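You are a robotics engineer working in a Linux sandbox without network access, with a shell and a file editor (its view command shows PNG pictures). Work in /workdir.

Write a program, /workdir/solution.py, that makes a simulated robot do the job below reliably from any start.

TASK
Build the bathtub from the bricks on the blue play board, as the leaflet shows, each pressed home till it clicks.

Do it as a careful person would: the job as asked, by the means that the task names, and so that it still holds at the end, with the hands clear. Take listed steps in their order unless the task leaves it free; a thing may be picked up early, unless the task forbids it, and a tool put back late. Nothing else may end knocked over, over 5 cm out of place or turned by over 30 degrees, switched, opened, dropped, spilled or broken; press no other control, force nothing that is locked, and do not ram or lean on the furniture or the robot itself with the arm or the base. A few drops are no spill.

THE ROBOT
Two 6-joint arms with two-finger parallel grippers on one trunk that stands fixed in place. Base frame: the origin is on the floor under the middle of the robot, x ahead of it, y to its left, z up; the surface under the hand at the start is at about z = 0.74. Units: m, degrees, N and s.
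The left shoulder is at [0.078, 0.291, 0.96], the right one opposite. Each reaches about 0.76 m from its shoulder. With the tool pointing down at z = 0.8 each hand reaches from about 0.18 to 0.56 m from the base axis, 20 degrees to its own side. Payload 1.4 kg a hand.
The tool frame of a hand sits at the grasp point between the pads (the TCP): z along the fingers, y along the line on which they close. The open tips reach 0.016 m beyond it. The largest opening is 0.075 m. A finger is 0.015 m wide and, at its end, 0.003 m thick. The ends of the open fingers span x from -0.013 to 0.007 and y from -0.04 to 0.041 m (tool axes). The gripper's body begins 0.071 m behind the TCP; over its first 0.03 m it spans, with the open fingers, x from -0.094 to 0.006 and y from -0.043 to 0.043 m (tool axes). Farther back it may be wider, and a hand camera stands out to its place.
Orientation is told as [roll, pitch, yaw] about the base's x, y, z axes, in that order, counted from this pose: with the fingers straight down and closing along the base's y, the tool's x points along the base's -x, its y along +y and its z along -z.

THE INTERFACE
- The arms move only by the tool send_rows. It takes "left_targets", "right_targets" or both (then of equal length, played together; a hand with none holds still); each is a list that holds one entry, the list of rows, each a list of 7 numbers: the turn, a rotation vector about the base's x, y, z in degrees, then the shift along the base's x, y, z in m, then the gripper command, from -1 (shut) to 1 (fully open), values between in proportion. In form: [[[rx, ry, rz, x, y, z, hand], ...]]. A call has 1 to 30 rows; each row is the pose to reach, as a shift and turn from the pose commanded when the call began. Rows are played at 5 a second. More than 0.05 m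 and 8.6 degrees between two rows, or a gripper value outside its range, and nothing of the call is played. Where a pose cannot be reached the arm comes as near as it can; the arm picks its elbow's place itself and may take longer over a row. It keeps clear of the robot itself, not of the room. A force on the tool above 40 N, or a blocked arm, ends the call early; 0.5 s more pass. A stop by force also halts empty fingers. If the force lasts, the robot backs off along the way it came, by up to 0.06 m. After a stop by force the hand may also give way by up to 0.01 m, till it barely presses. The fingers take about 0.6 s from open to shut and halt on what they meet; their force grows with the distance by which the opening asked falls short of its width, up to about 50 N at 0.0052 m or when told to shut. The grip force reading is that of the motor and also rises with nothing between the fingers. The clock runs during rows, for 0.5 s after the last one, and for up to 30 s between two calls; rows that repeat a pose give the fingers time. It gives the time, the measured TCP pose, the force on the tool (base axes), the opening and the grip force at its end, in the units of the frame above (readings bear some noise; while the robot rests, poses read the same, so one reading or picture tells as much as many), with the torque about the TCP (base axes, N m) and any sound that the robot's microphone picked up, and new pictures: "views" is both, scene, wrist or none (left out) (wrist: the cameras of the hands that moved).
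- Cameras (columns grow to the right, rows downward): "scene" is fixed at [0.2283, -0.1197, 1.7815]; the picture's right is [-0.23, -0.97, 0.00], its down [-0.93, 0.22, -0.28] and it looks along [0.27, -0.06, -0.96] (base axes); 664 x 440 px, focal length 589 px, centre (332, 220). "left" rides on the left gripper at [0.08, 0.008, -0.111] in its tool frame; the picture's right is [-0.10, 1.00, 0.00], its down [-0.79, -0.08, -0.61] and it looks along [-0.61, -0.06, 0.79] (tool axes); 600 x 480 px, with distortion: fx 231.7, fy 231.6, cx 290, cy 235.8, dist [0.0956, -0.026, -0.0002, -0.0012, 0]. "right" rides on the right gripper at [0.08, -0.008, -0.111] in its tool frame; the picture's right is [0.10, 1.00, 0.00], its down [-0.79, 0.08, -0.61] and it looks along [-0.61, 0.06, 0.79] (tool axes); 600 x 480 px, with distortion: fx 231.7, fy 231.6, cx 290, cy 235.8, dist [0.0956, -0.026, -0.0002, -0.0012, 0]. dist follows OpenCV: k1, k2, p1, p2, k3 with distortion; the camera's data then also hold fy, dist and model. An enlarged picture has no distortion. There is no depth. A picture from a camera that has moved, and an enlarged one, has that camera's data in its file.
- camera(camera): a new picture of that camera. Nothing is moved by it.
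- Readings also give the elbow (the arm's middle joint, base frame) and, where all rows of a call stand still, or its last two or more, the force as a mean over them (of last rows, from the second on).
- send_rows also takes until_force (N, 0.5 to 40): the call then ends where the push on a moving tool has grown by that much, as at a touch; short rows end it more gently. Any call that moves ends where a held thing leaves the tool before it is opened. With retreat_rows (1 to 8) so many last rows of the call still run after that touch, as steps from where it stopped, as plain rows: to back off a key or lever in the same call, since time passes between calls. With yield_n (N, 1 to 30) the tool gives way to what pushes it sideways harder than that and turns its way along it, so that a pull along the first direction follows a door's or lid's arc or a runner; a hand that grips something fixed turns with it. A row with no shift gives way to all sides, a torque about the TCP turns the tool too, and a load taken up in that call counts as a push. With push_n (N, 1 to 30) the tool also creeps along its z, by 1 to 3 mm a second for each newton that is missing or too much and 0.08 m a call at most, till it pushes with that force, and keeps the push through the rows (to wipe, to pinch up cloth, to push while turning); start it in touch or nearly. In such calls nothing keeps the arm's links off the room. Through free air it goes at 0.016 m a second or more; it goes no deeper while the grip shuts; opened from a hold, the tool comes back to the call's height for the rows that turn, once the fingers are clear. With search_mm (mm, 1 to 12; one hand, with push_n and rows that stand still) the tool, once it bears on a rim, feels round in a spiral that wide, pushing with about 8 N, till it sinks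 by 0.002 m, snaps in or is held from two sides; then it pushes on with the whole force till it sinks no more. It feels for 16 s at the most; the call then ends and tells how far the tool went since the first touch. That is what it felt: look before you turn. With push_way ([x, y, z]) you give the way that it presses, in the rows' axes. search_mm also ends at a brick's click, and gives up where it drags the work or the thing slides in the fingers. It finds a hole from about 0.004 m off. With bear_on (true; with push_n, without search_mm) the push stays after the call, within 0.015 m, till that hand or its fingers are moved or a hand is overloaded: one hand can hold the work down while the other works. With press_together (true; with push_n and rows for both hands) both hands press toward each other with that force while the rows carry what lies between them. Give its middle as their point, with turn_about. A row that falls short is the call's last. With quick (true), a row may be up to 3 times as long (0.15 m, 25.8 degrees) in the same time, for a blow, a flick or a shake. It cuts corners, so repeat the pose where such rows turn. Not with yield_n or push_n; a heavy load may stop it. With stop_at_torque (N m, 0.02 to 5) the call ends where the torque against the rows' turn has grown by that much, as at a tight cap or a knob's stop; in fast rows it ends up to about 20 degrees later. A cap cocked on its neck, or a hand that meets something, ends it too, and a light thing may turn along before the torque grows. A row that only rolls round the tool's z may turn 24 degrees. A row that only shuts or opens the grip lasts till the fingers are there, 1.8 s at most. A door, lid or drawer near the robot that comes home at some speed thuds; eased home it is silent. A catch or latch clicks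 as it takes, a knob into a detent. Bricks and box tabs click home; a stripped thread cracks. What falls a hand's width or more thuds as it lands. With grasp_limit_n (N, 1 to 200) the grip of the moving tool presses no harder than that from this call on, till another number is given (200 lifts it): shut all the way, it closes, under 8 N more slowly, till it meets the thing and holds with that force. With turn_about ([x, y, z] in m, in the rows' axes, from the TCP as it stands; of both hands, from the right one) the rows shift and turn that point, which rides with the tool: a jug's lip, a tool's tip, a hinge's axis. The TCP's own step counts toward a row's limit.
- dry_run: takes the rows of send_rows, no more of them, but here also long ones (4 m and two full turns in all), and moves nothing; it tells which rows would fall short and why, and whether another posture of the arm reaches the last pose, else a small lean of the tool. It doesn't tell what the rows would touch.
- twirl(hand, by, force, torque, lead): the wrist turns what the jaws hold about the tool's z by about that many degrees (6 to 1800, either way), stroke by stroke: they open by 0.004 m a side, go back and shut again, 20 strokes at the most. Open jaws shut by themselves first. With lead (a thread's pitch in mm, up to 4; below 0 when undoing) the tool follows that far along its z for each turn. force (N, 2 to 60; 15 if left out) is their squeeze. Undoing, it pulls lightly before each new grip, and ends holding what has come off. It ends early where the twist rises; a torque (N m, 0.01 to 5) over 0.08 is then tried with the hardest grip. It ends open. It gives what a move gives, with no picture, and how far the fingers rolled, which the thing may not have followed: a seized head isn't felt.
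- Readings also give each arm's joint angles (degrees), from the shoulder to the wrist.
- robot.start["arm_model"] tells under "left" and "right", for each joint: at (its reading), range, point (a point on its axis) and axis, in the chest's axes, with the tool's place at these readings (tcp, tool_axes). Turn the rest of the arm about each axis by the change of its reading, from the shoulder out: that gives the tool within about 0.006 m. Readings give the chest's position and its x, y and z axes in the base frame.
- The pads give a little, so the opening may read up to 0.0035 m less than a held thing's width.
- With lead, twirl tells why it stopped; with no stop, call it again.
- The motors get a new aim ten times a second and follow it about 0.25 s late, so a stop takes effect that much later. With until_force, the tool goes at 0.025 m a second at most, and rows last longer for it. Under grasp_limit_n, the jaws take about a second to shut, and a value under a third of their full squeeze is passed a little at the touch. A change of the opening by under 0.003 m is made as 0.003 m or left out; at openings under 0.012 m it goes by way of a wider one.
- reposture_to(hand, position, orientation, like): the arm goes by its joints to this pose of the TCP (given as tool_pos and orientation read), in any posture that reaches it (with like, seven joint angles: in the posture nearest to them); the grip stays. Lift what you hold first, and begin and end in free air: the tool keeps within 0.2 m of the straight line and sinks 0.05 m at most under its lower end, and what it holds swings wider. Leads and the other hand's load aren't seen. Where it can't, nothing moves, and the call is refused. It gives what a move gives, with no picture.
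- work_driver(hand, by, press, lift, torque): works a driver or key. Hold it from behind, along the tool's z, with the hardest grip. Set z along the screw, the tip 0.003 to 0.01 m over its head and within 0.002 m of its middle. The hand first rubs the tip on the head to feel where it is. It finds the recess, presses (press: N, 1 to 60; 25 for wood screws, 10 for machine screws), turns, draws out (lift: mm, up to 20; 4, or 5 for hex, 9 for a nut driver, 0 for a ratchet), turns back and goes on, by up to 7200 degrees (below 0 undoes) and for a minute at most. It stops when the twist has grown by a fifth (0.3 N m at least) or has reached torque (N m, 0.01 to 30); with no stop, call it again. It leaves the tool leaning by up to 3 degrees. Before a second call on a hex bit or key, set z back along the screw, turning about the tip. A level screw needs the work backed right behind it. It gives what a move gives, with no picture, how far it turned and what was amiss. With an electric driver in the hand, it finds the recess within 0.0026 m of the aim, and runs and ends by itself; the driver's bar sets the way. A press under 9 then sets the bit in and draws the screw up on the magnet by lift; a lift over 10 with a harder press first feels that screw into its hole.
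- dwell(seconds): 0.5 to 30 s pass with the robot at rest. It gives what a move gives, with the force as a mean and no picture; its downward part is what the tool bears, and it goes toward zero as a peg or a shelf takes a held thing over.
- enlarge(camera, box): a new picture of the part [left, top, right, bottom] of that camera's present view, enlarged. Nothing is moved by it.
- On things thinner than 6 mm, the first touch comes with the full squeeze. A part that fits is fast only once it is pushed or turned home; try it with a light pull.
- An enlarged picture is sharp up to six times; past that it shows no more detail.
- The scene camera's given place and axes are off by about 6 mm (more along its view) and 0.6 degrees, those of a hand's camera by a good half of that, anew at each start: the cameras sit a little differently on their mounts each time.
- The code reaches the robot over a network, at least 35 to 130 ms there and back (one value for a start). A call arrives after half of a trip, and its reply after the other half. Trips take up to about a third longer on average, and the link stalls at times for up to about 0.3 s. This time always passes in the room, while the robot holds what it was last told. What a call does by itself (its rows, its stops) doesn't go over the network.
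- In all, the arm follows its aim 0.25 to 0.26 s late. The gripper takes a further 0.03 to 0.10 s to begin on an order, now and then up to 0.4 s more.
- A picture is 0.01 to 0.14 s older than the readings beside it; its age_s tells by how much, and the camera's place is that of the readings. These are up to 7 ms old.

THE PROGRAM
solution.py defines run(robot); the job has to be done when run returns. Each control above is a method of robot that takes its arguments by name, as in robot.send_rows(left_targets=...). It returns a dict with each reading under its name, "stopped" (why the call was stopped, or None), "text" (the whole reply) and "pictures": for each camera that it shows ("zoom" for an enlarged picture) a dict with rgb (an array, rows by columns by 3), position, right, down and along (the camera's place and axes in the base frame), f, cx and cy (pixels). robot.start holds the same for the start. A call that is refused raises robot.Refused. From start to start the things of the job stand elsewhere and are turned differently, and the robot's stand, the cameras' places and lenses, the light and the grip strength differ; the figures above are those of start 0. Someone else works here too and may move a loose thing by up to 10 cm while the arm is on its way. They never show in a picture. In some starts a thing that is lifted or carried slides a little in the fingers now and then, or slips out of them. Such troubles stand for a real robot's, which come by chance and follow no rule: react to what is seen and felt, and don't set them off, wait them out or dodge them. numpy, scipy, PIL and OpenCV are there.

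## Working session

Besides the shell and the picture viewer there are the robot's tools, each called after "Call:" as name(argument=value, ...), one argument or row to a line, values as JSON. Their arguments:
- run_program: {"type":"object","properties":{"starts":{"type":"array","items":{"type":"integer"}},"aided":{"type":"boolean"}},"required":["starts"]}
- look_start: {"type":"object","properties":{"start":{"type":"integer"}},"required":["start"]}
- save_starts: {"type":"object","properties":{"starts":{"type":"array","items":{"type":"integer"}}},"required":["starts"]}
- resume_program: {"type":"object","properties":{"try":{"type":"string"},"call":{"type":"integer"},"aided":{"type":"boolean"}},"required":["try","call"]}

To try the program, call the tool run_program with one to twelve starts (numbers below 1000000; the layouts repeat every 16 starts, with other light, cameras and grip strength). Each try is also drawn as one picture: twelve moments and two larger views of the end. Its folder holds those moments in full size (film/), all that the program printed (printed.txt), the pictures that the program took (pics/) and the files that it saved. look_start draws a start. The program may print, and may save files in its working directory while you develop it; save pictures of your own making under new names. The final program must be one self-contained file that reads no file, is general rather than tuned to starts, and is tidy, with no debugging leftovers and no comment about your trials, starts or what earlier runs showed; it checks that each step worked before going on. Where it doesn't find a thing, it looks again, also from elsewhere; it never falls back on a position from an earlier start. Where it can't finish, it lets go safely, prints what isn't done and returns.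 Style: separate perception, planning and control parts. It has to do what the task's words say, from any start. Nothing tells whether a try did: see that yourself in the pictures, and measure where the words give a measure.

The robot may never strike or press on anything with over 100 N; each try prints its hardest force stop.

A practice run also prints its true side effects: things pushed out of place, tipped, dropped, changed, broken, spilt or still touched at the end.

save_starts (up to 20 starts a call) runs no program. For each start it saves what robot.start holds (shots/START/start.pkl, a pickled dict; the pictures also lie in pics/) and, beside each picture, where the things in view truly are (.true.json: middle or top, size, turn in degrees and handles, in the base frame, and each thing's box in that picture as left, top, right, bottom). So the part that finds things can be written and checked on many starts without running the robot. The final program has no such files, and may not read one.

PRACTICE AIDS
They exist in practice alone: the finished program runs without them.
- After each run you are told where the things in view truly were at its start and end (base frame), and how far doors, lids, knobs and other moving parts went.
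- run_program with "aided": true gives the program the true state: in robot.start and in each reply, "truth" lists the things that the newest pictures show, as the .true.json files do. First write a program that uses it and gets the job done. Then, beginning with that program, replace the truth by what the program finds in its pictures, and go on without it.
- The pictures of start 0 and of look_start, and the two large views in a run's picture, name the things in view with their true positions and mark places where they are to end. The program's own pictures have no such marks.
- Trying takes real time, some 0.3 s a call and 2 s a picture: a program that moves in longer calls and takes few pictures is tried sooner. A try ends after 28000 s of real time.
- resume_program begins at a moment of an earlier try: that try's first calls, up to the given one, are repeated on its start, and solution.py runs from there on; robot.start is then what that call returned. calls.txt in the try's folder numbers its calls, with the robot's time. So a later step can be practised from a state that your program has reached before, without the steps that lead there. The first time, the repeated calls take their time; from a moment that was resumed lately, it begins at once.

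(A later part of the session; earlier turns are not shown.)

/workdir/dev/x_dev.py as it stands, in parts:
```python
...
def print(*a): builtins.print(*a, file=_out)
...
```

```bash
cd /workdir; cat runs/024_start7/out.txt | cut -c1-200 | head -90
```

```text
[1] view br4:93 wh6:92 bl1:92 ye8:91 re1:88 gr2:87 wh16:80 pi4:55
[2] view gr60:54 wh6:93 wh16:93 ye8:93 pi4:90 gr2:85 bl1:83 br4:71
[3] view gr60:93 ye8:92 pi4:89 bl6:86 wh16:74 gr2:55
[4] view gr60:31 wh6:87 bl6:86 wh16:85 pu2:83 gr4:83 wh4:81 gr2:77
[5] view pu2:89 bl6:88 gr2:81 gr4:80 gr2:80
survey Board(front=array([  0.  , 439.33]), back=array([  0.01, 669.38]), ends=(np.float64(-576.6153768202894), np.float64(232.15770121654415))) missing []
== call 37 cpu 8
PICK green 6x10 plate right at [ 574.89 -158.66  750.2 ] tilt 0 studs tool z [ 0.  0. -1.] t 38.8
[6]  sight green 6x10 plate score 0.89 moved [7.87 1.19 0.  ] yaw -0.1 E [ 0.    0.   -2.87  0.07  3.29  0.01]
[7]  sight green 6x10 plate score 0.88 moved [ 1.04 -1.1   0.  ] yaw -0.2 E [ 0.    0.   -2.59  0.31  3.06  0.01]
  mouth [-0.06 -0.22 -8.02]
[8]  sight green 6x10 plate score 0.87 moved [1.2  2.14 0.  ] yaw 0.2 E [ 0.    0.   -2.52  0.3   3.23  0.01]
  at [-1.29 -0.87 -1.11]
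  shut w 56.2 of 57.3 56.7
[9]  held score 0.86 [ 1.32  0.09  1.12 -0.    0.16 -0.18] w 56.2
DOWN green 6x10 plate [-0.82 -1.87 -2.68  0.    0.61 -0.22] t 66.4
== call 52 cpu 11
PICK yellow 2x4 brick right at [484.6  -51.89 756.6 ] tilt 0  tool z [-0. -0. -1.] t 69.3
[10]  sight yellow 2x4 brick score 0.82 moved [-0.27  5.45  0.  ] yaw -3.0 E [ 0.    0.   -0.9  -1.03  3.68 -0.02]
[11]  sight yellow 2x4 brick score 0.85 moved [ 0.9 -0.6  0. ] yaw -0.4 E [ 0.    0.   -0.85  0.22  2.98  0.01]
  mouth [  2.43  -0.41 -16.7 ]
[12]  sight yellow 2x4 brick score 0.81 moved [-1.15  1.67  0.  ] yaw 0.3 E [ 0.    0.   -0.61  0.54  2.94  0.02]
  at [ 2.14 -3.42  2.35]
[13]  sight yellow 2x4 brick score 0.81 moved [-0.33  0.12  0.  ] yaw 0.1 E [ 0.    0.   -0.95  0.21  3.08  0.01]
  at [ 1.21 -2.27  3.2 ]
[14]  sight yellow 2x4 brick score 0.79 moved [ 0.67 -0.01  0.  ] yaw -0.0 E [ 0.    0.   -1.86  0.11  3.2   0.01]
  at [ 2.98 -1.26  4.13]
[15]  sight yellow 2x4 brick score 0.82 moved [ 1.12 -1.09 -0.  ] yaw -0.3 E [ 0.    0.   -1.69  0.06  3.24  0.  ]
  at [-1.65  1.16 -2.96]
[16]  sight yellow 2x4 brick score 0.81 moved [-0.85 -0.33  0.  ] yaw 0.1 E [ 0.    0.   -0.66  0.01  3.09  0.  ]
  at [0.35 0.72 0.44]
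  shut w 30.7 of 31.4 56.7
SET yellow 2x4 brick
[17]  sight green 6x10 plate score 0.88 moved [-0.61  0.39  0.  ] yaw -0.2 E [ 0.    0.   -0.17  0.17  2.97  0.01]
[18]  held score 0.73 [-0.07  0.03 -0.85  0.14  0.16 -0.06] w 30.7
 gauge [-2.06 -2.69 14.38 -0.24  0.73  0.33] t 84.3
[19]  sight green 6x10 plate score 0.88 moved [-0.56  1.91  0.  ] yaw 0.1 E [0.   0.   0.67 0.09 2.95 0.01]
[20]  held score 0.75 [-0.12 -0.08 -0.81  0.35  0.03  0.06] w 30.7
 gauge [ 0.07 -1.66  9.06 -0.21 -0.08 -0.5 ] t 85.6
[21]  sight green 6x10 plate score 0.88 moved [-0.05  0.91  0.  ] yaw 0.1 E [0.   0.   0.68 0.07 3.   0.  ]
[22]  held score 0.76 [-0.05  0.02 -0.95  0.17 -0.03 -0.11] w 30.7
 gauge [-0.68 -0.87  4.41  0.3   0.03  0.13] t 87.1
[23]  sight green 6x10 plate score 0.89 moved [-0.08 -1.84  0.  ] yaw -0.2 E [0.   0.   0.94 0.15 2.82 0.01]
[24]  held score 0.77 [-0.09 -0.02 -0.9   0.21  0.03 -0.02] w 30.7
 gauge [ 0.28  1.44  4.69  0.93 -0.08 -0.03] t 88.9
[25]  sight green 6x10 plate score 0.88 moved [0.06 0.9  0.  ] yaw 0.1 E [0.   0.   1.13 0.13 2.93 0.01]
[26]  held score 0.77 [-0.15 -0.   -0.86  0.22 -0.16 -0.04] w 30.7
 gauge [-1.45 -0.61  4.48  0.36  0.07  0.  ] t 90.8
[27]  sight green 6x10 plate score 0.89 moved [-0.81 -0.18  0.  ] yaw 0.0 E [0.   0.   0.96 0.1  2.69 0.01]
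[28]  held score 0.77 [-0.16 -0.02 -0.91  0.24 -0.18  0.02] w 30.7
 gauge [ 0.81  0.38  4.68  0.59 -0.44 -0.06] t 92.7
[29]  sight green 6x10 plate score 0.88 moved [0.83 0.2  0.  ] yaw -0.0 E [0.   0.   1.   0.15 2.91 0.01]
[30]  held score 0.76 [-0.15  0.01 -0.91  0.2  -0.29 -0.07] w 30.7
 gauge [-1.2  -0.16  4.45  0.5  -0.04  0.02] t 94.6
[31]  sight green 6x10 plate score 0.88 moved [ 0.38 -0.02 -0.  ] yaw 0.0 E [0.   0.   0.45 0.19 2.98 0.01]
[32]  held score 0.77 [-0.22 -0.05 -0.87  0.24 -0.35  0.06] w 30.7
 gauge [ 1.34  0.08  4.77  0.48 -0.64 -0.11] t 96.4
[33]  sight green 6x10 plate score 0.89 moved [-0.57 -0.97  0.  ] yaw -0.1 E [0.   0.   0.93 0.18 2.83 0.01]
[34]  held score 0.77 [-0.24 -0.02 -0.92  0.17 -0.5   0.01] w 30.7
 gauge [-1.79  0.33  4.55  0.71 -0.05  0.08] t 98.3
[35]  sight green 6x10 plate score 0.88 moved [-0.21  0.93  0.  ] yaw 0.1 E [0.   0.   0.97 0.14 2.84 0.01]
[36]  held score 0.77 [-0.16  0.   -0.94  0.16 -0.38 -0.05] w 30.7
 gauge [ 0.81 -0.27  4.76  0.43 -0.44  0.05] t 100.2
[37]  sight green 6x10 plate score 0.88 moved [0.42 0.05 0.  ] yaw 0.0 E [0.   0.   0.71 0.17 2.91 0.01]
[38]  held score 0.77 [-0.17 -0.02 -0.91  0.23 -0.37  0.01] w 30.7
 gauge [-0.13  0.89  4.65  0.71 -0.14 -0.02] t 102.1
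[39]  sight green 6x10 plate score 0.89 moved [-0.49 -0.3  -0.  ] yaw -0.1 E [0.   0.   0.36 0.19 2.93 0.01]
[40]  held score 0.77 [-0.24  0.01 -0.92  0.13 -0.45 -0.04] w 30.7
 gauge [-0.13  0.03  3.51  0.48 -0.1   0.17] t 104.0
press 27 [1.8, 1.4, 23.4] [-0.21, 0.17, 0.04] dq [ 0.   0.8  0.5 -1.2  0.2  0. ] bend [ 0.    8.43  4.12 -4.13  2.36 -0.16] click
[41]  sight green 6x10 plate score 0.88 moved [-1.55 -0.54 -0.  ] yaw 0.0 E [ 0.    0.   -0.46  0.11  2.51  0.01]
[42]  held score 0.77 [ 0.07 -0.03 -1.17  0.22 -0.02 -0.05] w 30.7
 gauge [-0.37 -0.01  0.56  0.39  0.1   0.18] t 107.3
DONE 1 t 111.5 call 98
== call 98 cpu 13
PICK yellow 2x4 brick left at [632.17 209.   756.6 ] tilt 0  tool z [ 0.34  0.01 -0.94] t 22.6
[43]  sight yellow 2x4 brick score 0.86 moved [  6.07 -10.94   0.  ] yaw -0.1 E [ 0.    0.   -0.79  1.07  0.51  0.01]
== call 101 cpu 14
PICK yellow 2x4 brick left at [638.24 198.06 756.6 ] tilt 0  tool z [ 0.42  0.01 -0.91] t 119.0
[44]  sight yellow 2x4 brick score 0.84 moved [-0.47 -1.54  0.  ] yaw -0.1 E [ 0.    0.   -1.91  1.3   0.48  0.01]
[45]  sight yellow 2x4 brick score 0.86 moved [-0.04  1.61  0.  ] yaw 0.1 E [ 0.    0.   -1.23  1.33  0.34  0.01]
  mouth [ -1.76  -0.5  -19.44]
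[46]  sight yellow 2x4 brick score 0.85 moved [0.49 1.83 0.  ] yaw 0.1 E [ 0.    0.   -1.48  1.38  0.4   0.01]
  at [ 0.45 -0.64 -0.34]
  shut w 62.7 of 63.4 57.4
[47]  held score 0.84 [-0.63 -0.11  0.43  0.1  -0.31 -0.11] w 62.7
DOWN yellow 2x4 brick [ 1.77  0.43  0.42 -0.13 -0.23  0.19] t 134.0
== call 115 cpu 15
PICK yellow 2x4 brick right at [381.01 -51.16 749.6 ] tilt 0  tool z [-0.  0. -1.] t 115.6
[48]  sight yellow 2x4 brick score 0.87 moved [-3.33 14.44  0.  ] yaw -3.1 E [ 0.    0.   -0.38  0.32  3.19  0.01]
```

```bash
cd /workdir; grep -v 'sight\|held sc' runs/024_start7/out.txt | cut -c1-170 | tail -n +44; python - <<'E'
import os,glob
fs=sorted(glob.glob('runs/024_start7/[dv]0*'),key=os.path.getmtime); t0=os.path.getmtime(fs[0])
print([(os.path.basename(f)[1:4],int(os.path.getmtime(f)-t0)) for f in fs[::3]])
E
```

```text
  shut w 62.7 of 63.4 57.4
DOWN yellow 2x4 brick [ 1.77  0.43  0.42 -0.13 -0.23  0.19] t 134.0
== call 115 cpu 15
PICK yellow 2x4 brick right at [381.01 -51.16 749.6 ] tilt 0  tool z [-0.  0. -1.] t 115.6
  mouth [  1.14  -1.68 -19.99]
  at [1.51 0.67 1.09]
  shut w 30.7 of 31.4 57.1
SET yellow 2x4 brick
 gauge [-4.    5.18 35.02  0.74 -0.51  0.17] t 156.2
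 gauge [ 1.22  0.09 10.15 -0.09 -0.23  0.05] t 158.0
 gauge [-0.26 -0.01  3.84 -0.11  0.07  0.09] t 159.7
press 27 [1.8, -0.9, 22.6] [0.09, 0.13, 0.06] dq [ 0.1  1.1  0.1 -0.8  0.2  0. ] bend [ 0.    8.06  3.96 -4.42  1.12 -0.02] click
 gauge [-0.44  0.04  0.51 -0.09  0.23  0.15] t 163.0
DONE 2 t 167.7 call 136
== call 136 cpu 16
PICK white 2x8 plate right at [ 456.98 -357.07  750.2 ] tilt 0  tool z [-0.  0. -1.] t 167.7
  mouth [ -0.05  -0.57 -21.01]
  at [-0.05 -0.9  -0.71]
  shut w 30.7 of 31.4 57.1
SET white 2x8 plate
 gauge [ 0.57 -3.32 14.3  -0.93  1.27 -0.03] t 187.6
 gauge [-3.41 -0.57  5.07 -0.08  1.08 -0.04] t 188.9
 gauge [-0.04 -0.26  4.07 -0.24 -0.23  0.11] t 190.5
press 27 [0.4, -0.1, 22.1] [0.04, 0.01, -0.02] dq [ 0.   0.7  0.5 -0.6 -0.7  0.1] bend [ 0.    8.48  4.56  0.16 -6.24  0.43] None
 gauge [-0.03 -0.2   2.94 -0.12 -0.48  0.12] t 193.8
 gauge [-0.05 -0.2   2.94 -0.18 -0.49  0.12] t 195.8
press 27 [2.6, 0.9, 22.5] [0.08, 0.07, -0.01] dq [ 0.1  0.6  0.5 -0.4 -0.6  0.1] bend [ 0.    8.49  4.56  0.31 -6.1   0.44] None
 gauge [-0.04 -0.21  2.9  -0.1  -0.58  0.12] t 199.1
 gauge [-0.03 -0.24  2.94 -0.12 -0.7   0.1 ] t 200.9
press 27 [0.5, 0.5, 23.0] [0.06, -0.01, 0.01] dq [ 0.1  0.5  0.7 -0.5 -0.7  0.1] bend [ 0.    8.51  4.58  0.51 -6.05  0.47] None
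 gauge [-0.01 -0.21  2.85 -0.05 -0.91  0.12] t 204.3
 gauge [-0.03 -0.19  2.77 -0.08 -0.88  0.14] t 206.2
press 27 [-0.4, -0.2, 21.9] [0.08, 0.02, 0.02] dq [ 0.1  0.7  0.2 -0.2 -0.6  0. ] bend [ 0.    8.51  4.6   0.71 -5.9   0.48] None
 gauge [-0.03 -0.19  2.79 -0.08 -0.98  0.12] t 209.5
 gauge [-0.03 -0.22  2.84 -0.02 -1.1   0.13] t 211.4
press 27 [1.0, 0.5, 23.5] [0.07, 0.0, 0.06] dq [ 0.   0.7  0.4 -0.2 -0.7  0.1] bend [ 0.    8.53  4.63  0.89 -5.84  0.51] None
 gauge [-0.01 -0.22  2.82 -0.06 -1.2   0.1 ] t 214.7
 gauge [-0.   -0.22  2.79 -0.05 -1.23  0.1 ] t 216.7
press 27 [1.7, 0.3, 23.4] [0.05, -0.01, 0.02] dq [ 0.   0.7  0.3 -0.3 -0.7  0.1] bend [ 0.    8.53  4.62  0.82 -5.79  0.49] None
 gauge [-0.04 -0.19  2.7  -0.05 -1.08  0.1 ] t 220.0
 gauge [ 0.01 -0.22  2.74 -0.07 -1.43  0.12] t 221.9
press 27 [1.7, -0.4, 21.5] [0.07, -0.02, 0.04] dq [ 0.   0.6  0.3 -0.1 -0.7  0. ] bend [ 0.    8.54  4.64  1.01 -5.69  0.52] None
 gauge [-0.   -0.22  2.72 -0.05 -1.41  0.1 ] t 225.3
 gauge [-0.03 -0.22  2.67 -0.05 -1.35  0.1 ] t 227.2
press 27 [2.3, 0.8, 24.0] [0.07, 0.03, 0.02] dq [ 0.1  0.6  0.4 -0.3 -0.6  0.1] bend [ 0.    8.55  4.65  1.09 -5.54  0.51] None
 gauge [-0.03 -0.22  2.63  0.03 -1.42  0.08] t 230.6
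 gauge [-0.01 -0.25  2.68 -0.04 -1.64  0.09] t 232.6
press 27 [0.6, -0.4, 23.2] [0.04, 0.0, 0.03] dq [ 0.1  0.7  0.5 -0.2 -0.6  0.1] bend [ 0.    8.57  4.68  1.29 -5.49  0.54] None
 gauge [-0.02 -0.23  2.58  0.02 -1.61  0.08] t 235.9
 gauge [ 0.   -0.23  2.49 -0.   -1.6   0.09] t 237.8
press 27 [1.5, 0.2, 24.6] [0.08, 0.01, 0.04] dq [ 0.   0.7  0.2 -0.1 -0.6  0.1] bend [ 0.    8.57  4.67  1.29 -5.39  0.53] None
 gauge [-0.02 -0.21  2.45  0.04 -1.58  0.09] t 241.2
 gauge [ 0.   -0.21  2.46 -0.02 -1.62  0.08] t 244.3
 gauge [-0.03 -0.2   2.42 -0.09 -1.61  0.09] t 246.0
press 27 [1.6, 0.6, 21.0] [0.01, 0.07, 0.01] dq [ 0.2  1.5  0.3 -0.3 -0.9  0. ] bend [ 0.    8.6   4.56 -0.53 -4.78  0.18] None
 gauge [-0.12 -0.2   2.06  0.15  2.36  0.13] t 249.5
 gauge [ 0.54 -0.86  3.54 -0.24  2.26  0.25] t 250.8
 gauge [-0.09 -0.21  2.07  0.23  2.36  0.08] t 252.6
press 27 [0.1, 0.1, 20.5] [0.13, 0.03, 0.05] dq [ 0.1  1.1  1.1 -0.2 -1.2  0. ] bend [ 0.    8.52  4.72  1.59 -5.2   0.6 ] None
[116]Traceback (most recent call last):
  File "solution.py", line 1819, in run
    freeze(b,robot.calls); log('== call',robot.calls,'cpu %.0f'%time.process_time()); b.advance()
                                                                                      ~~~~~~~~~^^
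  File "solution.py", line 1765, in advance
    self.set_brick(step)
    ~~~~~~~~~~~~~~^^^^^^
  File "solution.py", line 1734, in set_brick
    error = self.gauge(step, 4)
  File "solution.py", line 1705, in gauge
    ~~~~~~~~~~^^^^^^^^^^^^^^^^^^^^^^^^^^^^^^^^^^^^^^^^^^^^^^^^^^^^^^^^^^^^^^^^^^^^^^^^^^^^^^^^^^^^^^^^
    raise Setback(f"the {part.kind} is not where it was")
<run_path>.Setback: the green 6x10 plate is not where it was

[('001', 0), ('004', 50), ('007', 85), ('010', 172), ('013', 181), ('016', 191), ('019', 223), ('022', 234), ('025', 266), ('028', 284), ('031', 313), ('034', 328), ('037', 356), ('040', 373), ('043', 433), ('046', 442), ('049', 483), ('052', 503), ('055', 519), ('058', 563), ('061', 605), ('064', 657), ('067', 668), ('070', 726), ('073', 770), ('076', 824), ('079', 839), ('082', 887), ('085', 922), ('088', 969), ('091', 984), ('094', 1033), ('097', 1071)]
```

```bash
cd /workdir/dev; wc -l *.py mk.sh; cat mk.sh; cat g0_geom.py g0b_bricks.py
```

```text
    87 g0_geom.py
    92 g0b_bricks.py
   354 g1_vision.py
    89 g2_kin.py
   360 g3_survey.py
   327 g4_plan.py
   174 g5_arm.py
   291 g6_build.py
    22 kin0.py
    15 mont.py
    14 plot.py
     8 rec.py
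    27 util.py
    21 x_arm0.py
    43 x_arm1.py
   594 x_base.py
    39 x_dev.py
    88 x_tail.py
     2 mk.sh
  2647 total
#!/bin/bash
cd /workdir/dev; cat g0_geom.py g0b_bricks.py g1_vision.py g3_survey.py g2_kin.py g4_plan.py g5_arm.py $(ls g6_*.py 2>/dev/null) "$@" > /workdir/solution.py; python -m py_compile /workdir/solution.py
from dataclasses import dataclass, field
from functools import cache
from itertools import islice, product

import cv2
import numpy as np
from scipy.spatial.transform import Rotation

cv2.setNumThreads(1)

# =============================================================================
# Geometry (millimetres and degrees; a pose is a 4 x 4 matrix)
# =============================================================================

X, Y, Z = np.eye(3)


def pose(rotation=None, position=(0, 0, 0)):
    result = np.eye(4)
    if rotation is not None:
        result[:3, :3] = rotation
    result[:3, 3] = position
    return result


def shift(x=0.0, y=0.0, z=0.0):
    return pose(None, (x, y, z))


def turn(vector):
    """Rotation matrix of a rotation vector in degrees."""
    return cv2.Rodrigues(np.radians(np.asarray(vector, float)))[0]


def turn_of(rotation):
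    return Rotation.from_matrix(rotation).as_rotvec(degrees=True)


def spin(axis, angle):
    return pose(turn(axis * angle))


def inverse(p):
    return pose(p[:3, :3].T, -p[:3, :3].T @ p[:3, 3])


def apply(p, points):
    return np.asarray(points, float) @ p[:3, :3].T + p[:3, 3]


def unit(v):
    return v / (np.linalg.norm(v, axis=-1, keepdims=True) + 1e-12)


def norm(v):
    return float(np.linalg.norm(v))


def wrap(angle, period=360.0):
    return (angle + period / 2) % period - period / 2


def heading(v):
    return float(np.degrees(np.arctan2(v[1], v[0])))


def angle_between(a, b):
    return float(np.degrees(np.arccos(np.clip(unit(a) @ unit(b), -1, 1))))


def turn_onto(a, b):
    """The smallest rotation that takes direction a to direction b."""
    return turn(unit(np.cross(a, b)) * angle_between(a, b))


def difference(a, b):
    """Shift and turn (in the outer frame) that lead from pose b to pose a."""
    return np.r_[a[:3, 3] - b[:3, 3], turn_of(a[:3, :3] @ b[:3, :3].T)]


def nudged(p, step):
    return pose(turn(step[3:]) @ p[:3, :3], p[:3, 3] + step[:3])


def blend(a, b, share):
    return nudged(a, share * difference(b, a))



# =============================================================================
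# The bricks and the leaflet
# =============================================================================

PITCH, BRICK, PLATE = 16.0, 19.2, 6.4
STUD_HEIGHT, STUD_RADIUS, HOLE_RADIUS, PLAY = 4.15, 4.63, 2.9, 0.3
TABLE, BOARD = 740.0, 747.0
COLOURS = {"green": (10, 65, 22), "yellow": (170, 115, 10), "white": (190, 190, 190), "blue": (10, 40, 115),
           "pink": (170, 85, 115), "brown": (60, 35, 25), "purple": (55, 25, 100), "grey": (85, 85, 85),
           "red": (130, 15, 20)}


@dataclass(frozen=True)
class Kind:
    """A sort of brick. Its frame lies in the middle of its underside, with x along its length."""

    colour: str
    studs_x: int
    studs_y: int
    height: float
    round: bool = False

    def __str__(self):
        shape = "round brick" if self.round else "plate" if self.height == PLATE else "brick"
        return f"{self.colour} {self.studs_y}x{self.studs_x} {shape}"

    @property
    def half(self):
        return np.array([self.studs_x * PITCH / 2 - PLAY, self.studs_y * PITCH / 2 - PLAY, self.height / 2])

    @property
    def studs(self):
        return np.array([[(i - (self.studs_x - 1) / 2) * PITCH, (j - (self.studs_y - 1) / 2) * PITCH, 0]
                         for i in range(self.studs_x) for j in range(self.studs_y)])

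    @property
    def corners(self):
        return np.array(list(product((-1, 1), (-1, 1), (0, 2)))) * self.half

    @property
    def symmetry(self):
        """The smallest turn about its upright that leaves it looking the same."""
        return 180 if self.studs_x != self.studs_y else 90 if self.studs_x > 1 else 1


BASE = Kind("green", 10, 6, PLATE)
FOOT = Kind("yellow", 4, 2, BRICK)
FLOOR = Kind("white", 8, 2, PLATE)
WATER = Kind("blue", 3, 2, PLATE)
SIDE = Kind("white", 6, 1, BRICK)
END = Kind("white", 4, 1, BRICK)
BATHER = Kind("pink", 2, 2, BRICK, True)
TRAY = Kind("brown", 4, 1, PLATE)
SOAP = Kind("purple", 2, 1, BRICK)
PIPE = Kind("grey", 2, 1, BRICK)
HOT = Kind("red", 1, 1, BRICK, True)
COLD = Kind("blue", 1, 1, BRICK, True)
SPOUT = Kind("grey", 2, 2, BRICK)


@dataclass(frozen=True)
class Step:
    """A brick's place on the base: the column and row of its middle, and its height in plates."""

    number: int
    kind: Kind
    column: float
    row: float
    level: int
    crosswise: bool = False

    @property
    def place(self):
        return pose(turn(90 * self.crosswise * Z),
                    ((self.column - 4.5) * PITCH, (self.row - 2.5) * PITCH, self.level * PLATE))


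LEAFLET = [
    Step(2, FOOT, 2.5, 2.5, 1, True), Step(2, FOOT, 6.5, 2.5, 1, True),
    Step(3, FLOOR, 4.5, 3.5, 4), Step(3, FLOOR, 4.5, 1.5, 4),
    Step(4, WATER, 3, 2.5, 5), Step(4, WATER, 6, 2.5, 5),
    Step(5, SIDE, 4.5, 4, 5), Step(5, SIDE, 4.5, 1, 5),
    Step(6, END, 1, 2.5, 5, True), Step(6, END, 8, 2.5, 5, True),
    Step(7, BATHER, 3.5, 2.5, 6), Step(7, TRAY, 6, 2.5, 8, True),
    Step(8, SOAP, 6, 2.5, 9, True), Step(8, PIPE, 8, 2.5, 8, True),
    Step(9, COLD, 8, 4, 8), Step(9, HOT, 8, 1, 8),
    Step(10, PIPE, 8, 2.5, 11, True),
    Step(11, SPOUT, 7.5, 2.5, 14),
]
KINDS = [BASE, *dict.fromkeys(step.kind for step in LEAFLET)]
```

```bash
cd /workdir/dev; cat g5_arm.py g6_build.py
```

```text
# =============================================================================
# Control: one arm with its gripper and its camera
# =============================================================================

FRICTION = np.array([0.3, 1.0, 0.6, 0.4, 0.35, 0.33])
STIFFNESS = np.array([80.0, 80.0, 80.0, 10.0, 10.0, 10.0])


class Setback(Exception):
    """A step did not go as planned, and the table has to be looked at again."""


class Arm:
    """Moves by joint angles, allowing for friction and for the error of its readings."""

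    def __init__(self, robot, side):
        start = robot.start
        self.robot, self.side, self.reply = robot, side, start
        self.kinematics = Kinematics(start["arm_model"][side], 1000 * np.array(start["chest position"]))
        self.commanded, self.opening = read_pose(start, side), WIDEST
        self.lens = {key: value for key, value in start["pictures"][side].items() if key != "rgb"}
        self.tool_in_camera = inverse(Picture.read(start["pictures"][side]).camera) @ self.commanded
        self.error, self.sag, self.friction = np.zeros(6), np.zeros(6), FRICTION.copy()
        self.clicks = 0

    @property
    def angles(self):
        return np.delete(self.reply[self.side + "_joint angles"], 2)

    @property
    def width(self):
        return 1000 * self.reply[self.side + "_gripper_width"]

    @property
    def pose(self):
        return self.pose_at(self.angles)

    @property
    def camera(self):
        return self.pose @ inverse(self.tool_in_camera)

    def _error_at(self, tool):
        return (self.error.reshape(2, 3) @ turn(self.kinematics.bearing(tool) * Z).T).ravel()

    def pose_at(self, angles):
        read = self.kinematics.forward(angles)
        return nudged(read, self._error_at(read))

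    def angles_for(self, tool):
        return self.kinematics.solve(nudged(tool, -self._error_at(tool)))[0]

    def margin(self, tool):
        return self.kinematics.margin(nudged(tool, -self._error_at(tool)))

    def correct(self, tool):
        """Take this as the true pose of the tool."""
        read = self.kinematics.forward(self.angles)
        self.error = (difference(tool, read).reshape(2, 3) @ turn(self.kinematics.bearing(read) * Z)).ravel()

    def send(self, commands, opening=None):
        """Play joint commands, a row each, with more rows in between where a step is too long."""
        self.opening = self.opening if opening is None else min(opening, WIDEST)
        poses = [self.commanded]
        for command in commands:
            last, goal = poses[-1], self.kinematics.forward(command)
            step = difference(goal, last)
            count = int(max(norm(step[:3]) / 48, norm(step[3:]) / 8.2)) + 1
            poses += [blend(last, goal, (i + 1) / count) for i in range(count)]
        for first in range(1, len(poses), 30):
            batch = poses[first:first + 30]
            steps = [difference(p, self.commanded) for p in batch]
            rows = [[*step[3:].tolist(), *(step[:3] / 1000).tolist(), 2 * self.opening / WIDEST - 1] for step in steps]
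            self.reply = self.robot.send_rows(**{self.side + "_targets": [rows]})
            self.clicks += "click" in str(self.reply.get("heard"))
            self.commanded = batch[-1]
            if self.reply["stopped"]:
                self.commanded = read_pose(self.reply, self.side)
                raise Setback(f"the {self.side} arm was stopped: {self.reply['stopped']}")

    def follow(self, path, opening=None, free=True):
        """Run through joint angles; from a move in free air, learn how far the joints fall short."""
        steps = np.diff([self.angles, *path], axis=0)
        ways, way = [], np.zeros(6)
        for step in steps:
            way = np.where(np.abs(step) > 0.03, np.sign(step), way)
            ways.append(way)
        commands = [angles + self.sag + self.friction * way for angles, way in zip(path, ways)]
        self.send(commands + commands[-1:], opening)
        if free:
            short = np.clip(path[-1] - self.angles, -1, 1) * (np.abs(steps[-3:].sum(0)) > 0.5)
            self.sag += 0.4 * short
            self.friction = np.clip(self.friction + 0.2 * way * short, 0.3 * FRICTION, 2.5 * FRICTION)

    def glide(self, *goals, pace=12.0, opening=None, free=True):
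        """Move the tool along straight lines, by pace millimetres a row."""
        path, last = [], self.pose
        for goal in goals:
            path += [self.angles_for(p) for p in straight(last, goal, pace)]
            last = goal
        self.follow(path, opening, free)

    def rest(self, opening=None, rows=2):
        """Stop pushing, and then set the fingers."""
        self.send([self.angles + self.sag] * rows, opening)

    def lower(self, goal):
        """Go down to a pose and on till something bears the tool."""
        for extra in (5, 10, 16):
            target = shift(0, 0, -extra) @ goal
            self.glide(target, pace=7, free=False)
            if self.pose[2, 3] - target[2, 3] > 3:
                break
        self.rest(rows=1)

    def hop(self, point, error):
        """Lift the tool a little by the shoulder, mend an error (x, y, yaw) at a point by the wrist, and land."""
        angles, tool = self.angles, self.pose
        local = shift(*apply(inverse(tool), point))
        effects = np.array([difference(self.pose_at(angles + unit_step) @ local, tool @ local)[[0, 1, 5]]
                            for unit_step in np.eye(6)[3:]]).T
        change = np.r_[0, 0, 0, np.linalg.solve(effects, -np.asarray(error))]
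        kick = np.sign(change) * (np.array([0, 0, 0, 0.8, 0.7, 0.6]) * (np.abs(change) > [0, 0, 0, 0.04, 0.04, 0.12])
                                  + 1.2 * np.minimum(np.abs(change), 0.3))
        aim, shoulder = angles + self.sag + change, np.eye(6)[1]
        self.send([aim - 2 * shoulder - change, aim - 2 * shoulder + kick, aim - 1.4 * shoulder,
                   aim + 0.8 * shoulder, aim + 1.6 * shoulder])

    def press(self, point, force):
        """Press straight down through a point with this force, and let up again."""
        angles = self.angles
        bend = np.degrees(self.kinematics.torques(angles, point, -force * Z) / STIFFNESS)
        self.send([angles + self.sag + share * bend for share in (0.2, 0.4, 0.6, 0.8, 1, 1)])
        log('press', force, self.reply[self.side + '_ft_force'], self.reply[self.side + '_torque'], 'dq', self.angles - angles, 'bend', bend, self.reply.get('heard'))
        self.send([angles + self.sag + share * bend for share in (0.6, 0.25, 0.05)])

    def picture(self, points):
        """An enlarged picture that shows these points of the room, with the gripper masked."""
        camera = self.camera
        points = apply(inverse(camera), points)
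        flat = np.clip(points[:, :2] / np.maximum(points[:, 2:], 20), -1.3, 1.3)
        square = (flat ** 2).sum(1, keepdims=True)
        k1, k2 = self.lens["dist"][:2]
        pixels = self.lens["f"] * flat * (1 + k1 * square + k2 * square ** 2) + [self.lens["cx"], self.lens["cy"]]
        size = np.array(self.robot.start["pictures"][self.side]["rgb"].shape[1::-1])
        half = np.minimum(size / 2, size / 2 * max(1 / 6, (np.ptp(pixels, axis=0) / size).max()))
        middle = np.clip((pixels.min(0) + pixels.max(0)) / 2, half, size - half)
        box = np.r_[middle - half, middle + half].round().astype(int).tolist()
        picture = Picture.read(self.robot.enlarge(camera=self.side, box=box)["pictures"]["zoom"])
        picture.camera = camera
        mask_gripper(picture, self.tool_in_camera, self.width)
        return picture

    def calibrate(self):
        """Find out how the camera sits on the gripper, from the look of the fingers."""
        shots = []
        for opening in (WIDEST, 22.0):
            self.rest(opening)
            picture = self.picture(apply(self.pose, list(product((-25, 15), (-62, 62), (-35, 25)))))
            picture.blocked[:] = 0
            shots.append((picture, self.width))
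        score, tool = locate_fingers(shots, self.tool_in_camera)
        if score > 0.5:
            self.tool_in_camera = tool
        return score > 0.5

    def top_view(self):
        """The table under the camera as seen from straight above."""
        foot = self.camera[:3, 3] * [1, 1, 0] + STUD_LEVEL * Z
        frame = pose(turn(self.kinematics.bearing(self.pose) * Z), foot)
        tiles = [self.picture(apply(frame, list(product(outward, across, [0]))))
                 for outward in ((-125, 90), (80, 295)) for across in ((-185, 5), (-5, 185))]
        return top_view(tiles, self.camera)


# =============================================================================
# Control: the job
# =============================================================================


class Builder:
    """Finds the bricks, brings each within the right arm's reach, and sets it on the base."""

    def __init__(self, robot):
        self.right, self.left = self.arms = Arm(robot, "right"), Arm(robot, "left")
        self.scene, self.built = Scene(), 0
        self.active, self.calibrated, self.held = None, set(), None

    # ---- Moving about ----

    def travel(self, arm, goal, opening=None):
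        """Move one arm to a pose over all parts, after the other arm has made room."""
        if self.active is not arm:
            other = self.left if arm is self.right else self.right
            other.follow(route(other, self.scene, resting(other), other.opening))
            self.active = arm
        scene, load = self.scene, []
        if self.held is not None:
            scene = scene.without(self.held.part)
            load = [apply(inverse(self.held.hold), self.held.part.model.edges[::8, :3])]
        arm.follow(route(arm, scene, goal, max(arm.opening, opening or 0, arm.width), load), opening)
        if self.held is not None and arm.width < self.held.grasp.width - 5:
            raise Setback(f"the {self.held.part.kind} slipped out")

    # ---- Looking ----

    def view_from(self, arm, bearing):
        self.travel(arm, lookout(arm, bearing), WIDEST if arm not in self.calibrated else 6)
        if arm not in self.calibrated:
            if arm.calibrate():
                self.calibrated.add(arm)
            arm.rest(6)
        view = arm.top_view()
        found = find_upright(view, self.built)
        board = self.scene.board
        change = levelling([(part.place, in_room_axes(fit.information, view.camera),
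                             BOARD if board is None else board.ground(part.middle)) for part, fit in found.items()],
                           arm.pose[:3, 3], (5, 3, 3))
        arm.correct(change @ arm.pose)
        view.camera = change @ view.camera
        for part in found:
            part.place = change @ part.place
        keep(view, found)
        return view, list(found)

    def survey(self, near=None):
        """Look the table over till all bricks are known, first around a point if one is given."""
        scene, views = self.scene, []
        for part in scene.parts:
            part.fresh = False
        for offset in (0, 12):
            stations = [(arm, bearing + offset) for arm in (self.left, self.right) for bearing in LOOKOUTS[arm.side]]
            if near is not None:
                stations.sort(key=lambda s: abs(heading(near[:2] - s[0].kinematics.foot) - s[1])
                              + norm(near[:2] - s[0].kinematics.foot) / 10)
            for station in stations:
                views.append(self.view_from(*station))
                if near is None and station is not stations[-1]:
                    continue
                scene.board = scene.board or find_board([board_rim(*view) for view in views])
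                if scene.board is None:
                    continue
                for view, parts in views:
                    scene.take_in(view, [grounded(view, part, scene.board) for part in parts], self.built)
                for view, _ in views:
                    for kind in scene.missing(self.built):
                        if kind != BASE:
                            scene.take_in(view, find_toppled(view, kind, scene.parts, scene.board), self.built)
                views = []
                log('survey', scene.board, 'missing', [str(k) for k in scene.missing(self.built)])
                if not scene.missing(self.built):
                    return

    def sight(self, arm, part, reach, picture=None, screens=()):
        """Find a part near its known place, and mend that place and the arm's error by it."""
        if picture is None:
            picture = arm.picture(apply(part.place, part.model.corners + np.sign(part.model.corners - part.model.centre)
                                        * [reach + 4, reach + 4, 2]))
        back = inverse(picture.camera)
        screens = [*screens, *((other.model, back @ other.place) for other in self.scene.parts
                               if other is not part and (self.held is None or other is not self.held.part)
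                               and norm(other.middle - part.middle) < 130)]
        tilt = 1.5 if part.level else 4
        prior = belief(back @ part.place, back[:3, :3], (15, 15, 4), (tilt, tilt, 6))
        turns = (0, -4, 4) if reach > 10 and part.kind.studs_x > 2 else (0,)
        fit = track(picture, part.model, back @ part.place, reach, prior, screens, turns)
        show(picture, fit, 'sight')
        if fit.score < 0.5:
            self.scene.loose = self.scene.without(part).loose
            raise Setback(f"the {part.kind} is not where it was")
        found = Part(part.kind, picture.camera @ fit.place, part.model)
        up = up_axis(part.place)
        if part.level and angle_between(found.place[:3, :3] @ up, Z) < 5:
            pivot = shift(*arm.pose[:3, 3])
            change = pivot @ pose(turn_onto(found.place[:3, :3] @ up, Z)) @ inverse(pivot)
            change = shift(0, 0, part.middle[2] - apply(change, found.middle)[2]) @ change
            arm.correct(change @ arm.pose)
            found.place, picture.camera = change @ found.place, change @ picture.camera
        else:
            part.level = False
        moved = found.middle - part.middle
        log('  sight', part.kind, 'score %.2f' % fit.score, 'moved', moved, 'yaw %.1f' % difference(found.place, part.place)[5], 'E', arm.error)
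        for other in self.scene.loose:
            if other is not part and other.view is part.view is not None and norm(moved) < 14:
                other.place = shift(*moved[:2]) @ other.place
        part.place = found.place
        return norm(moved)

    def sight_held(self, arm, picture, reach, screens=()):
        """Measure how the held part sits in the fingers."""
        held = self.held
        mask_gripper(picture, arm.tool_in_camera, arm.width, inner_faces=False)
        place = arm.tool_in_camera @ inverse(held.hold)
        prior = belief(place, arm.tool_in_camera[:3, :3], (5, 2, 5), (2, 5, 2))
        fit = track(picture, held.part.model, place, reach, prior, screens)
        show(picture, fit, 'held')
        log('  held score %.2f' % fit.score, difference(inverse(arm.tool_in_camera) @ fit.place, inverse(held.grasp.shut)), 'w %.1f' % arm.width)
        if fit.score > 0.45:
            held.hold = inverse(fit.place) @ arm.tool_in_camera
        return fit.score > 0.45

    # ---- Picking up and setting down ----

    def pick(self, arm, part, grasp):
        def error():
            return apply(inverse(part.place @ grasp.hold), arm.pose[:3, 3])

        log('PICK', part.kind, arm.side, 'at', part.middle, 'tilt %.0f' % part.tilt, 'studs' * grasp.by_studs, 'tool z', (part.place @ grasp.hold)[:3, 2], 't', arm.reply['time'])
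        self.travel(arm, backed_off(part.place @ grasp.hold, 40), grasp.opening)
        self.sight(arm, part, 24)
        if not self.scene.without(part).admits(part.place @ grasp.hold, grasp.opening, 0.5) \
                or arm.margin(part.place @ grasp.hold) < 0.5:
            return False
        allowed = np.array([1.8, 1.5 if grasp.by_studs else 3.5, 1.4])
        for _ in range(5):
            if grasp.by_studs or grasp.opening - grasp.width < 11.8 or norm(error()) > 25:
                above = 9 if grasp.by_studs else 14 + (part.place @ grasp.hold)[2, 3] * 0
                arm.glide(backed_off(part.place @ grasp.hold, above if grasp.by_studs else 20))
                self.sight(arm, part, 6)
                log('  mouth', error())
            arm.glide(shift(0, 0, -1.5 * grasp.lands) @ part.place @ grasp.hold, pace=6, free=not grasp.lands)
            self.sight(arm, part, 6)
            log('  at', error())
            if (np.abs(error()) < allowed).all():
                break
            allowed += [0.3, 0.2, 0.25]
        else:
            arm.glide(backed_off(part.place @ grasp.hold, 40))
            return False
        hold = grasp.shut @ shift(*error() * [1, 0, 1])
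        arm.rest(0, rows=4)
        log('  shut w %.1f of %.1f' % (arm.width, grasp.width), arm.reply[arm.side + '_grip_force'])
        self.held = Held(part, grasp, hold)
        if not -5 < arm.width - grasp.width < 2.5:
            self.held = None
            arm.rest(grasp.opening, rows=3)
            arm.glide(backed_off(arm.pose, 40))
            raise Setback(f"the fingers did not close on the {part.kind}")
        lifted = shift(0, 0, 14) @ arm.pose
        arm.glide(lifted, backed_off(lifted, 12), pace=9)
        return True

    def set_down(self, arm, place):
        held = self.held
        part = held.part
        self.travel(arm, shift(0, 0, 22) @ place @ held.hold)
        self.sight_held(arm, arm.picture(apply(arm.pose @ inverse(held.hold), part.model.corners * 1.3 - 3 * Z)), 8)
        arm.lower(place @ held.hold)
        part.place = arm.pose @ inverse(held.hold)
        log('DOWN', part.kind, difference(part.place, place), 't', arm.reply['time'])
        part.place = settled(part, self.scene.board, part.middle + 1000 * Z)
        part.level, part.view, self.held = True, None, None
        arm.rest(held.grasp.opening, rows=3)
        arm.glide(backed_off(arm.pose, 12), backed_off(arm.pose, 40))

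    def ferry(self, part, spots, arms=None, yaws=range(0, 360, 20)):
        plan = plan_ferry(arms or self.arms, self.scene, part, spots, yaws)
        if plan is None:
            raise Setback(f"there is no way to move the {part.kind}")
        arm, grasp, place = plan
        if self.pick(arm, part, grasp):
            self.set_down(arm, place)
            return True
        return False

    def park(self, part):
        middle = (part.middle + self.scene.tub.middle) / 2
        return self.ferry(part, parking_spots(self.right, self.scene, middle))

    # ---- Building ----

    def prepare_site(self):
        """Bring the base to where the right arm reaches all of it with its tool upright."""
        tub = self.scene.tub
        site = sites(self.right, self.scene)[0]
        for part in in_the_way(self.scene, site):
            self.park(part)
        if self.ferry(tub, [site[:3, 3]], [self.right], (-90,) if self.built else (-90, 90)):
            if not self.built and tub.place[1, 0] > 0:
                tub.place = tub.place @ spin(Z, 180)

    def site_is_good(self):
        tub = self.scene.tub
        return (tub.level and (self.scene.board.ground(apply(tub.place, BASE.corners * [1, 0.8, 1])) == BOARD).all()
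                and all(self.right.margin(shift(0, 0, 15) @ tub.place @ step.place @ building_grasps(step)[0].hold) > 3
                        for step in LEAFLET[self.built:]))

    def gauge(self, step, reach):
        """How far the held brick is from its place, measured in one picture of both."""
        arm, tub, held = self.right, self.scene.tub, self.held
        span = np.maximum(step.kind.half[:2] + 6, 42) + reach
        around = np.array(list(product((-span[0], span[0]), (-span[1], span[1]), (0, 20))))
        picture = arm.picture(np.vstack([apply(tub.place @ step.place, around),
                                         apply(arm.pose @ inverse(held.hold), held.part.model.corners)]))
        self.sight(arm, tub, reach, picture, [(held.part.model, arm.tool_in_camera @ inverse(held.hold))])
        if not self.sight_held(arm, picture, min(reach, 8), [(tub.model, inverse(picture.camera) @ tub.place)]):
            raise Setback(f"the {step.kind} does not sit in the fingers as it should")
        error = difference(arm.pose @ inverse(held.hold), tub.place @ step.place)
        if step.kind.symmetry == 1:
            error[5] = 0
        log(' gauge', error, 't', arm.reply['time'])
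        return error

    def set_brick(self, step):
        arm, tub, held = self.right, self.scene.tub, self.held

        def tool(height):
            return shift(0, 0, height) @ tub.place @ step.place @ held.hold

        log('SET', step.kind)
        self.travel(arm, tool(max(tub.model.high[2] - step.place[2, 3], 0) + 12))
        self.gauge(step, 20)
        for _ in range(4):
            arm.glide(tool(STUD_HEIGHT + 6))
            self.gauge(step, 5)
            arm.glide(tool(STUD_HEIGHT - 2.5), pace=4, free=False)
            for _ in range(10):
                error = self.gauge(step, 4)
                point = (arm.pose @ inverse(held.hold))[:3, 3]
                miss = norm(error[:2]) + np.radians(abs(error[5])) * step.kind.half[0] * 0.7
                if miss < 0.55 and error[2] < STUD_HEIGHT + 1.5:
                    clicks = arm.clicks
                    arm.press(point, 27)
                    error = self.gauge(step, 4)
                    if arm.clicks > clicks and error[2] < 1:
                        return self.release(step)
                if norm(error[:2]) > 3 or norm(error[3:5]) > 2:
                    break
                arm.hop(point, error[[0, 1, 5]])
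        raise Setback(f"the {step.kind} would not go home")

    def release(self, step):
        arm, tub, held = self.right, self.scene.tub, self.held
        arm.rest(rows=1)
        arm.rest(release_opening(held.grasp), rows=3)
        self.scene.loose.remove(held.part)
        self.built, self.held = self.built + 1, None
        tub.model = tub_model(self.built)
        arm.glide(shift(0, 0, 12) @ arm.pose, shift(0, 0, 30) @ arm.pose, pace=8)
        log('DONE', self.built, 't', arm.reply['time'], 'call', arm.robot.calls)

    def advance(self):
        """Do the next thing that the job needs."""
        step = LEAFLET[self.built]
        if self.scene.tub is None or not any(part.kind == step.kind for part in self.scene.loose):
            raise Setback(f"the {BASE if self.scene.tub is None else step.kind} is not in sight")
        if not self.site_is_good():
            return self.prepare_site()
        parts = [part for part in self.scene.loose if part.kind == step.kind]
        for part in parts:
            plan = plan_direct(self.right, self.scene, part, step)
            if plan is not None:
                grasp, part.place = plan
                if self.pick(self.right, part, grasp):
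                    self.set_brick(step)
                return
        self.park(min(parts, key=lambda part: norm(part.middle - self.scene.tub.middle)))


@dataclass
class Held:
    part: Part
    grasp: Grasp
    hold: np.ndarray
```

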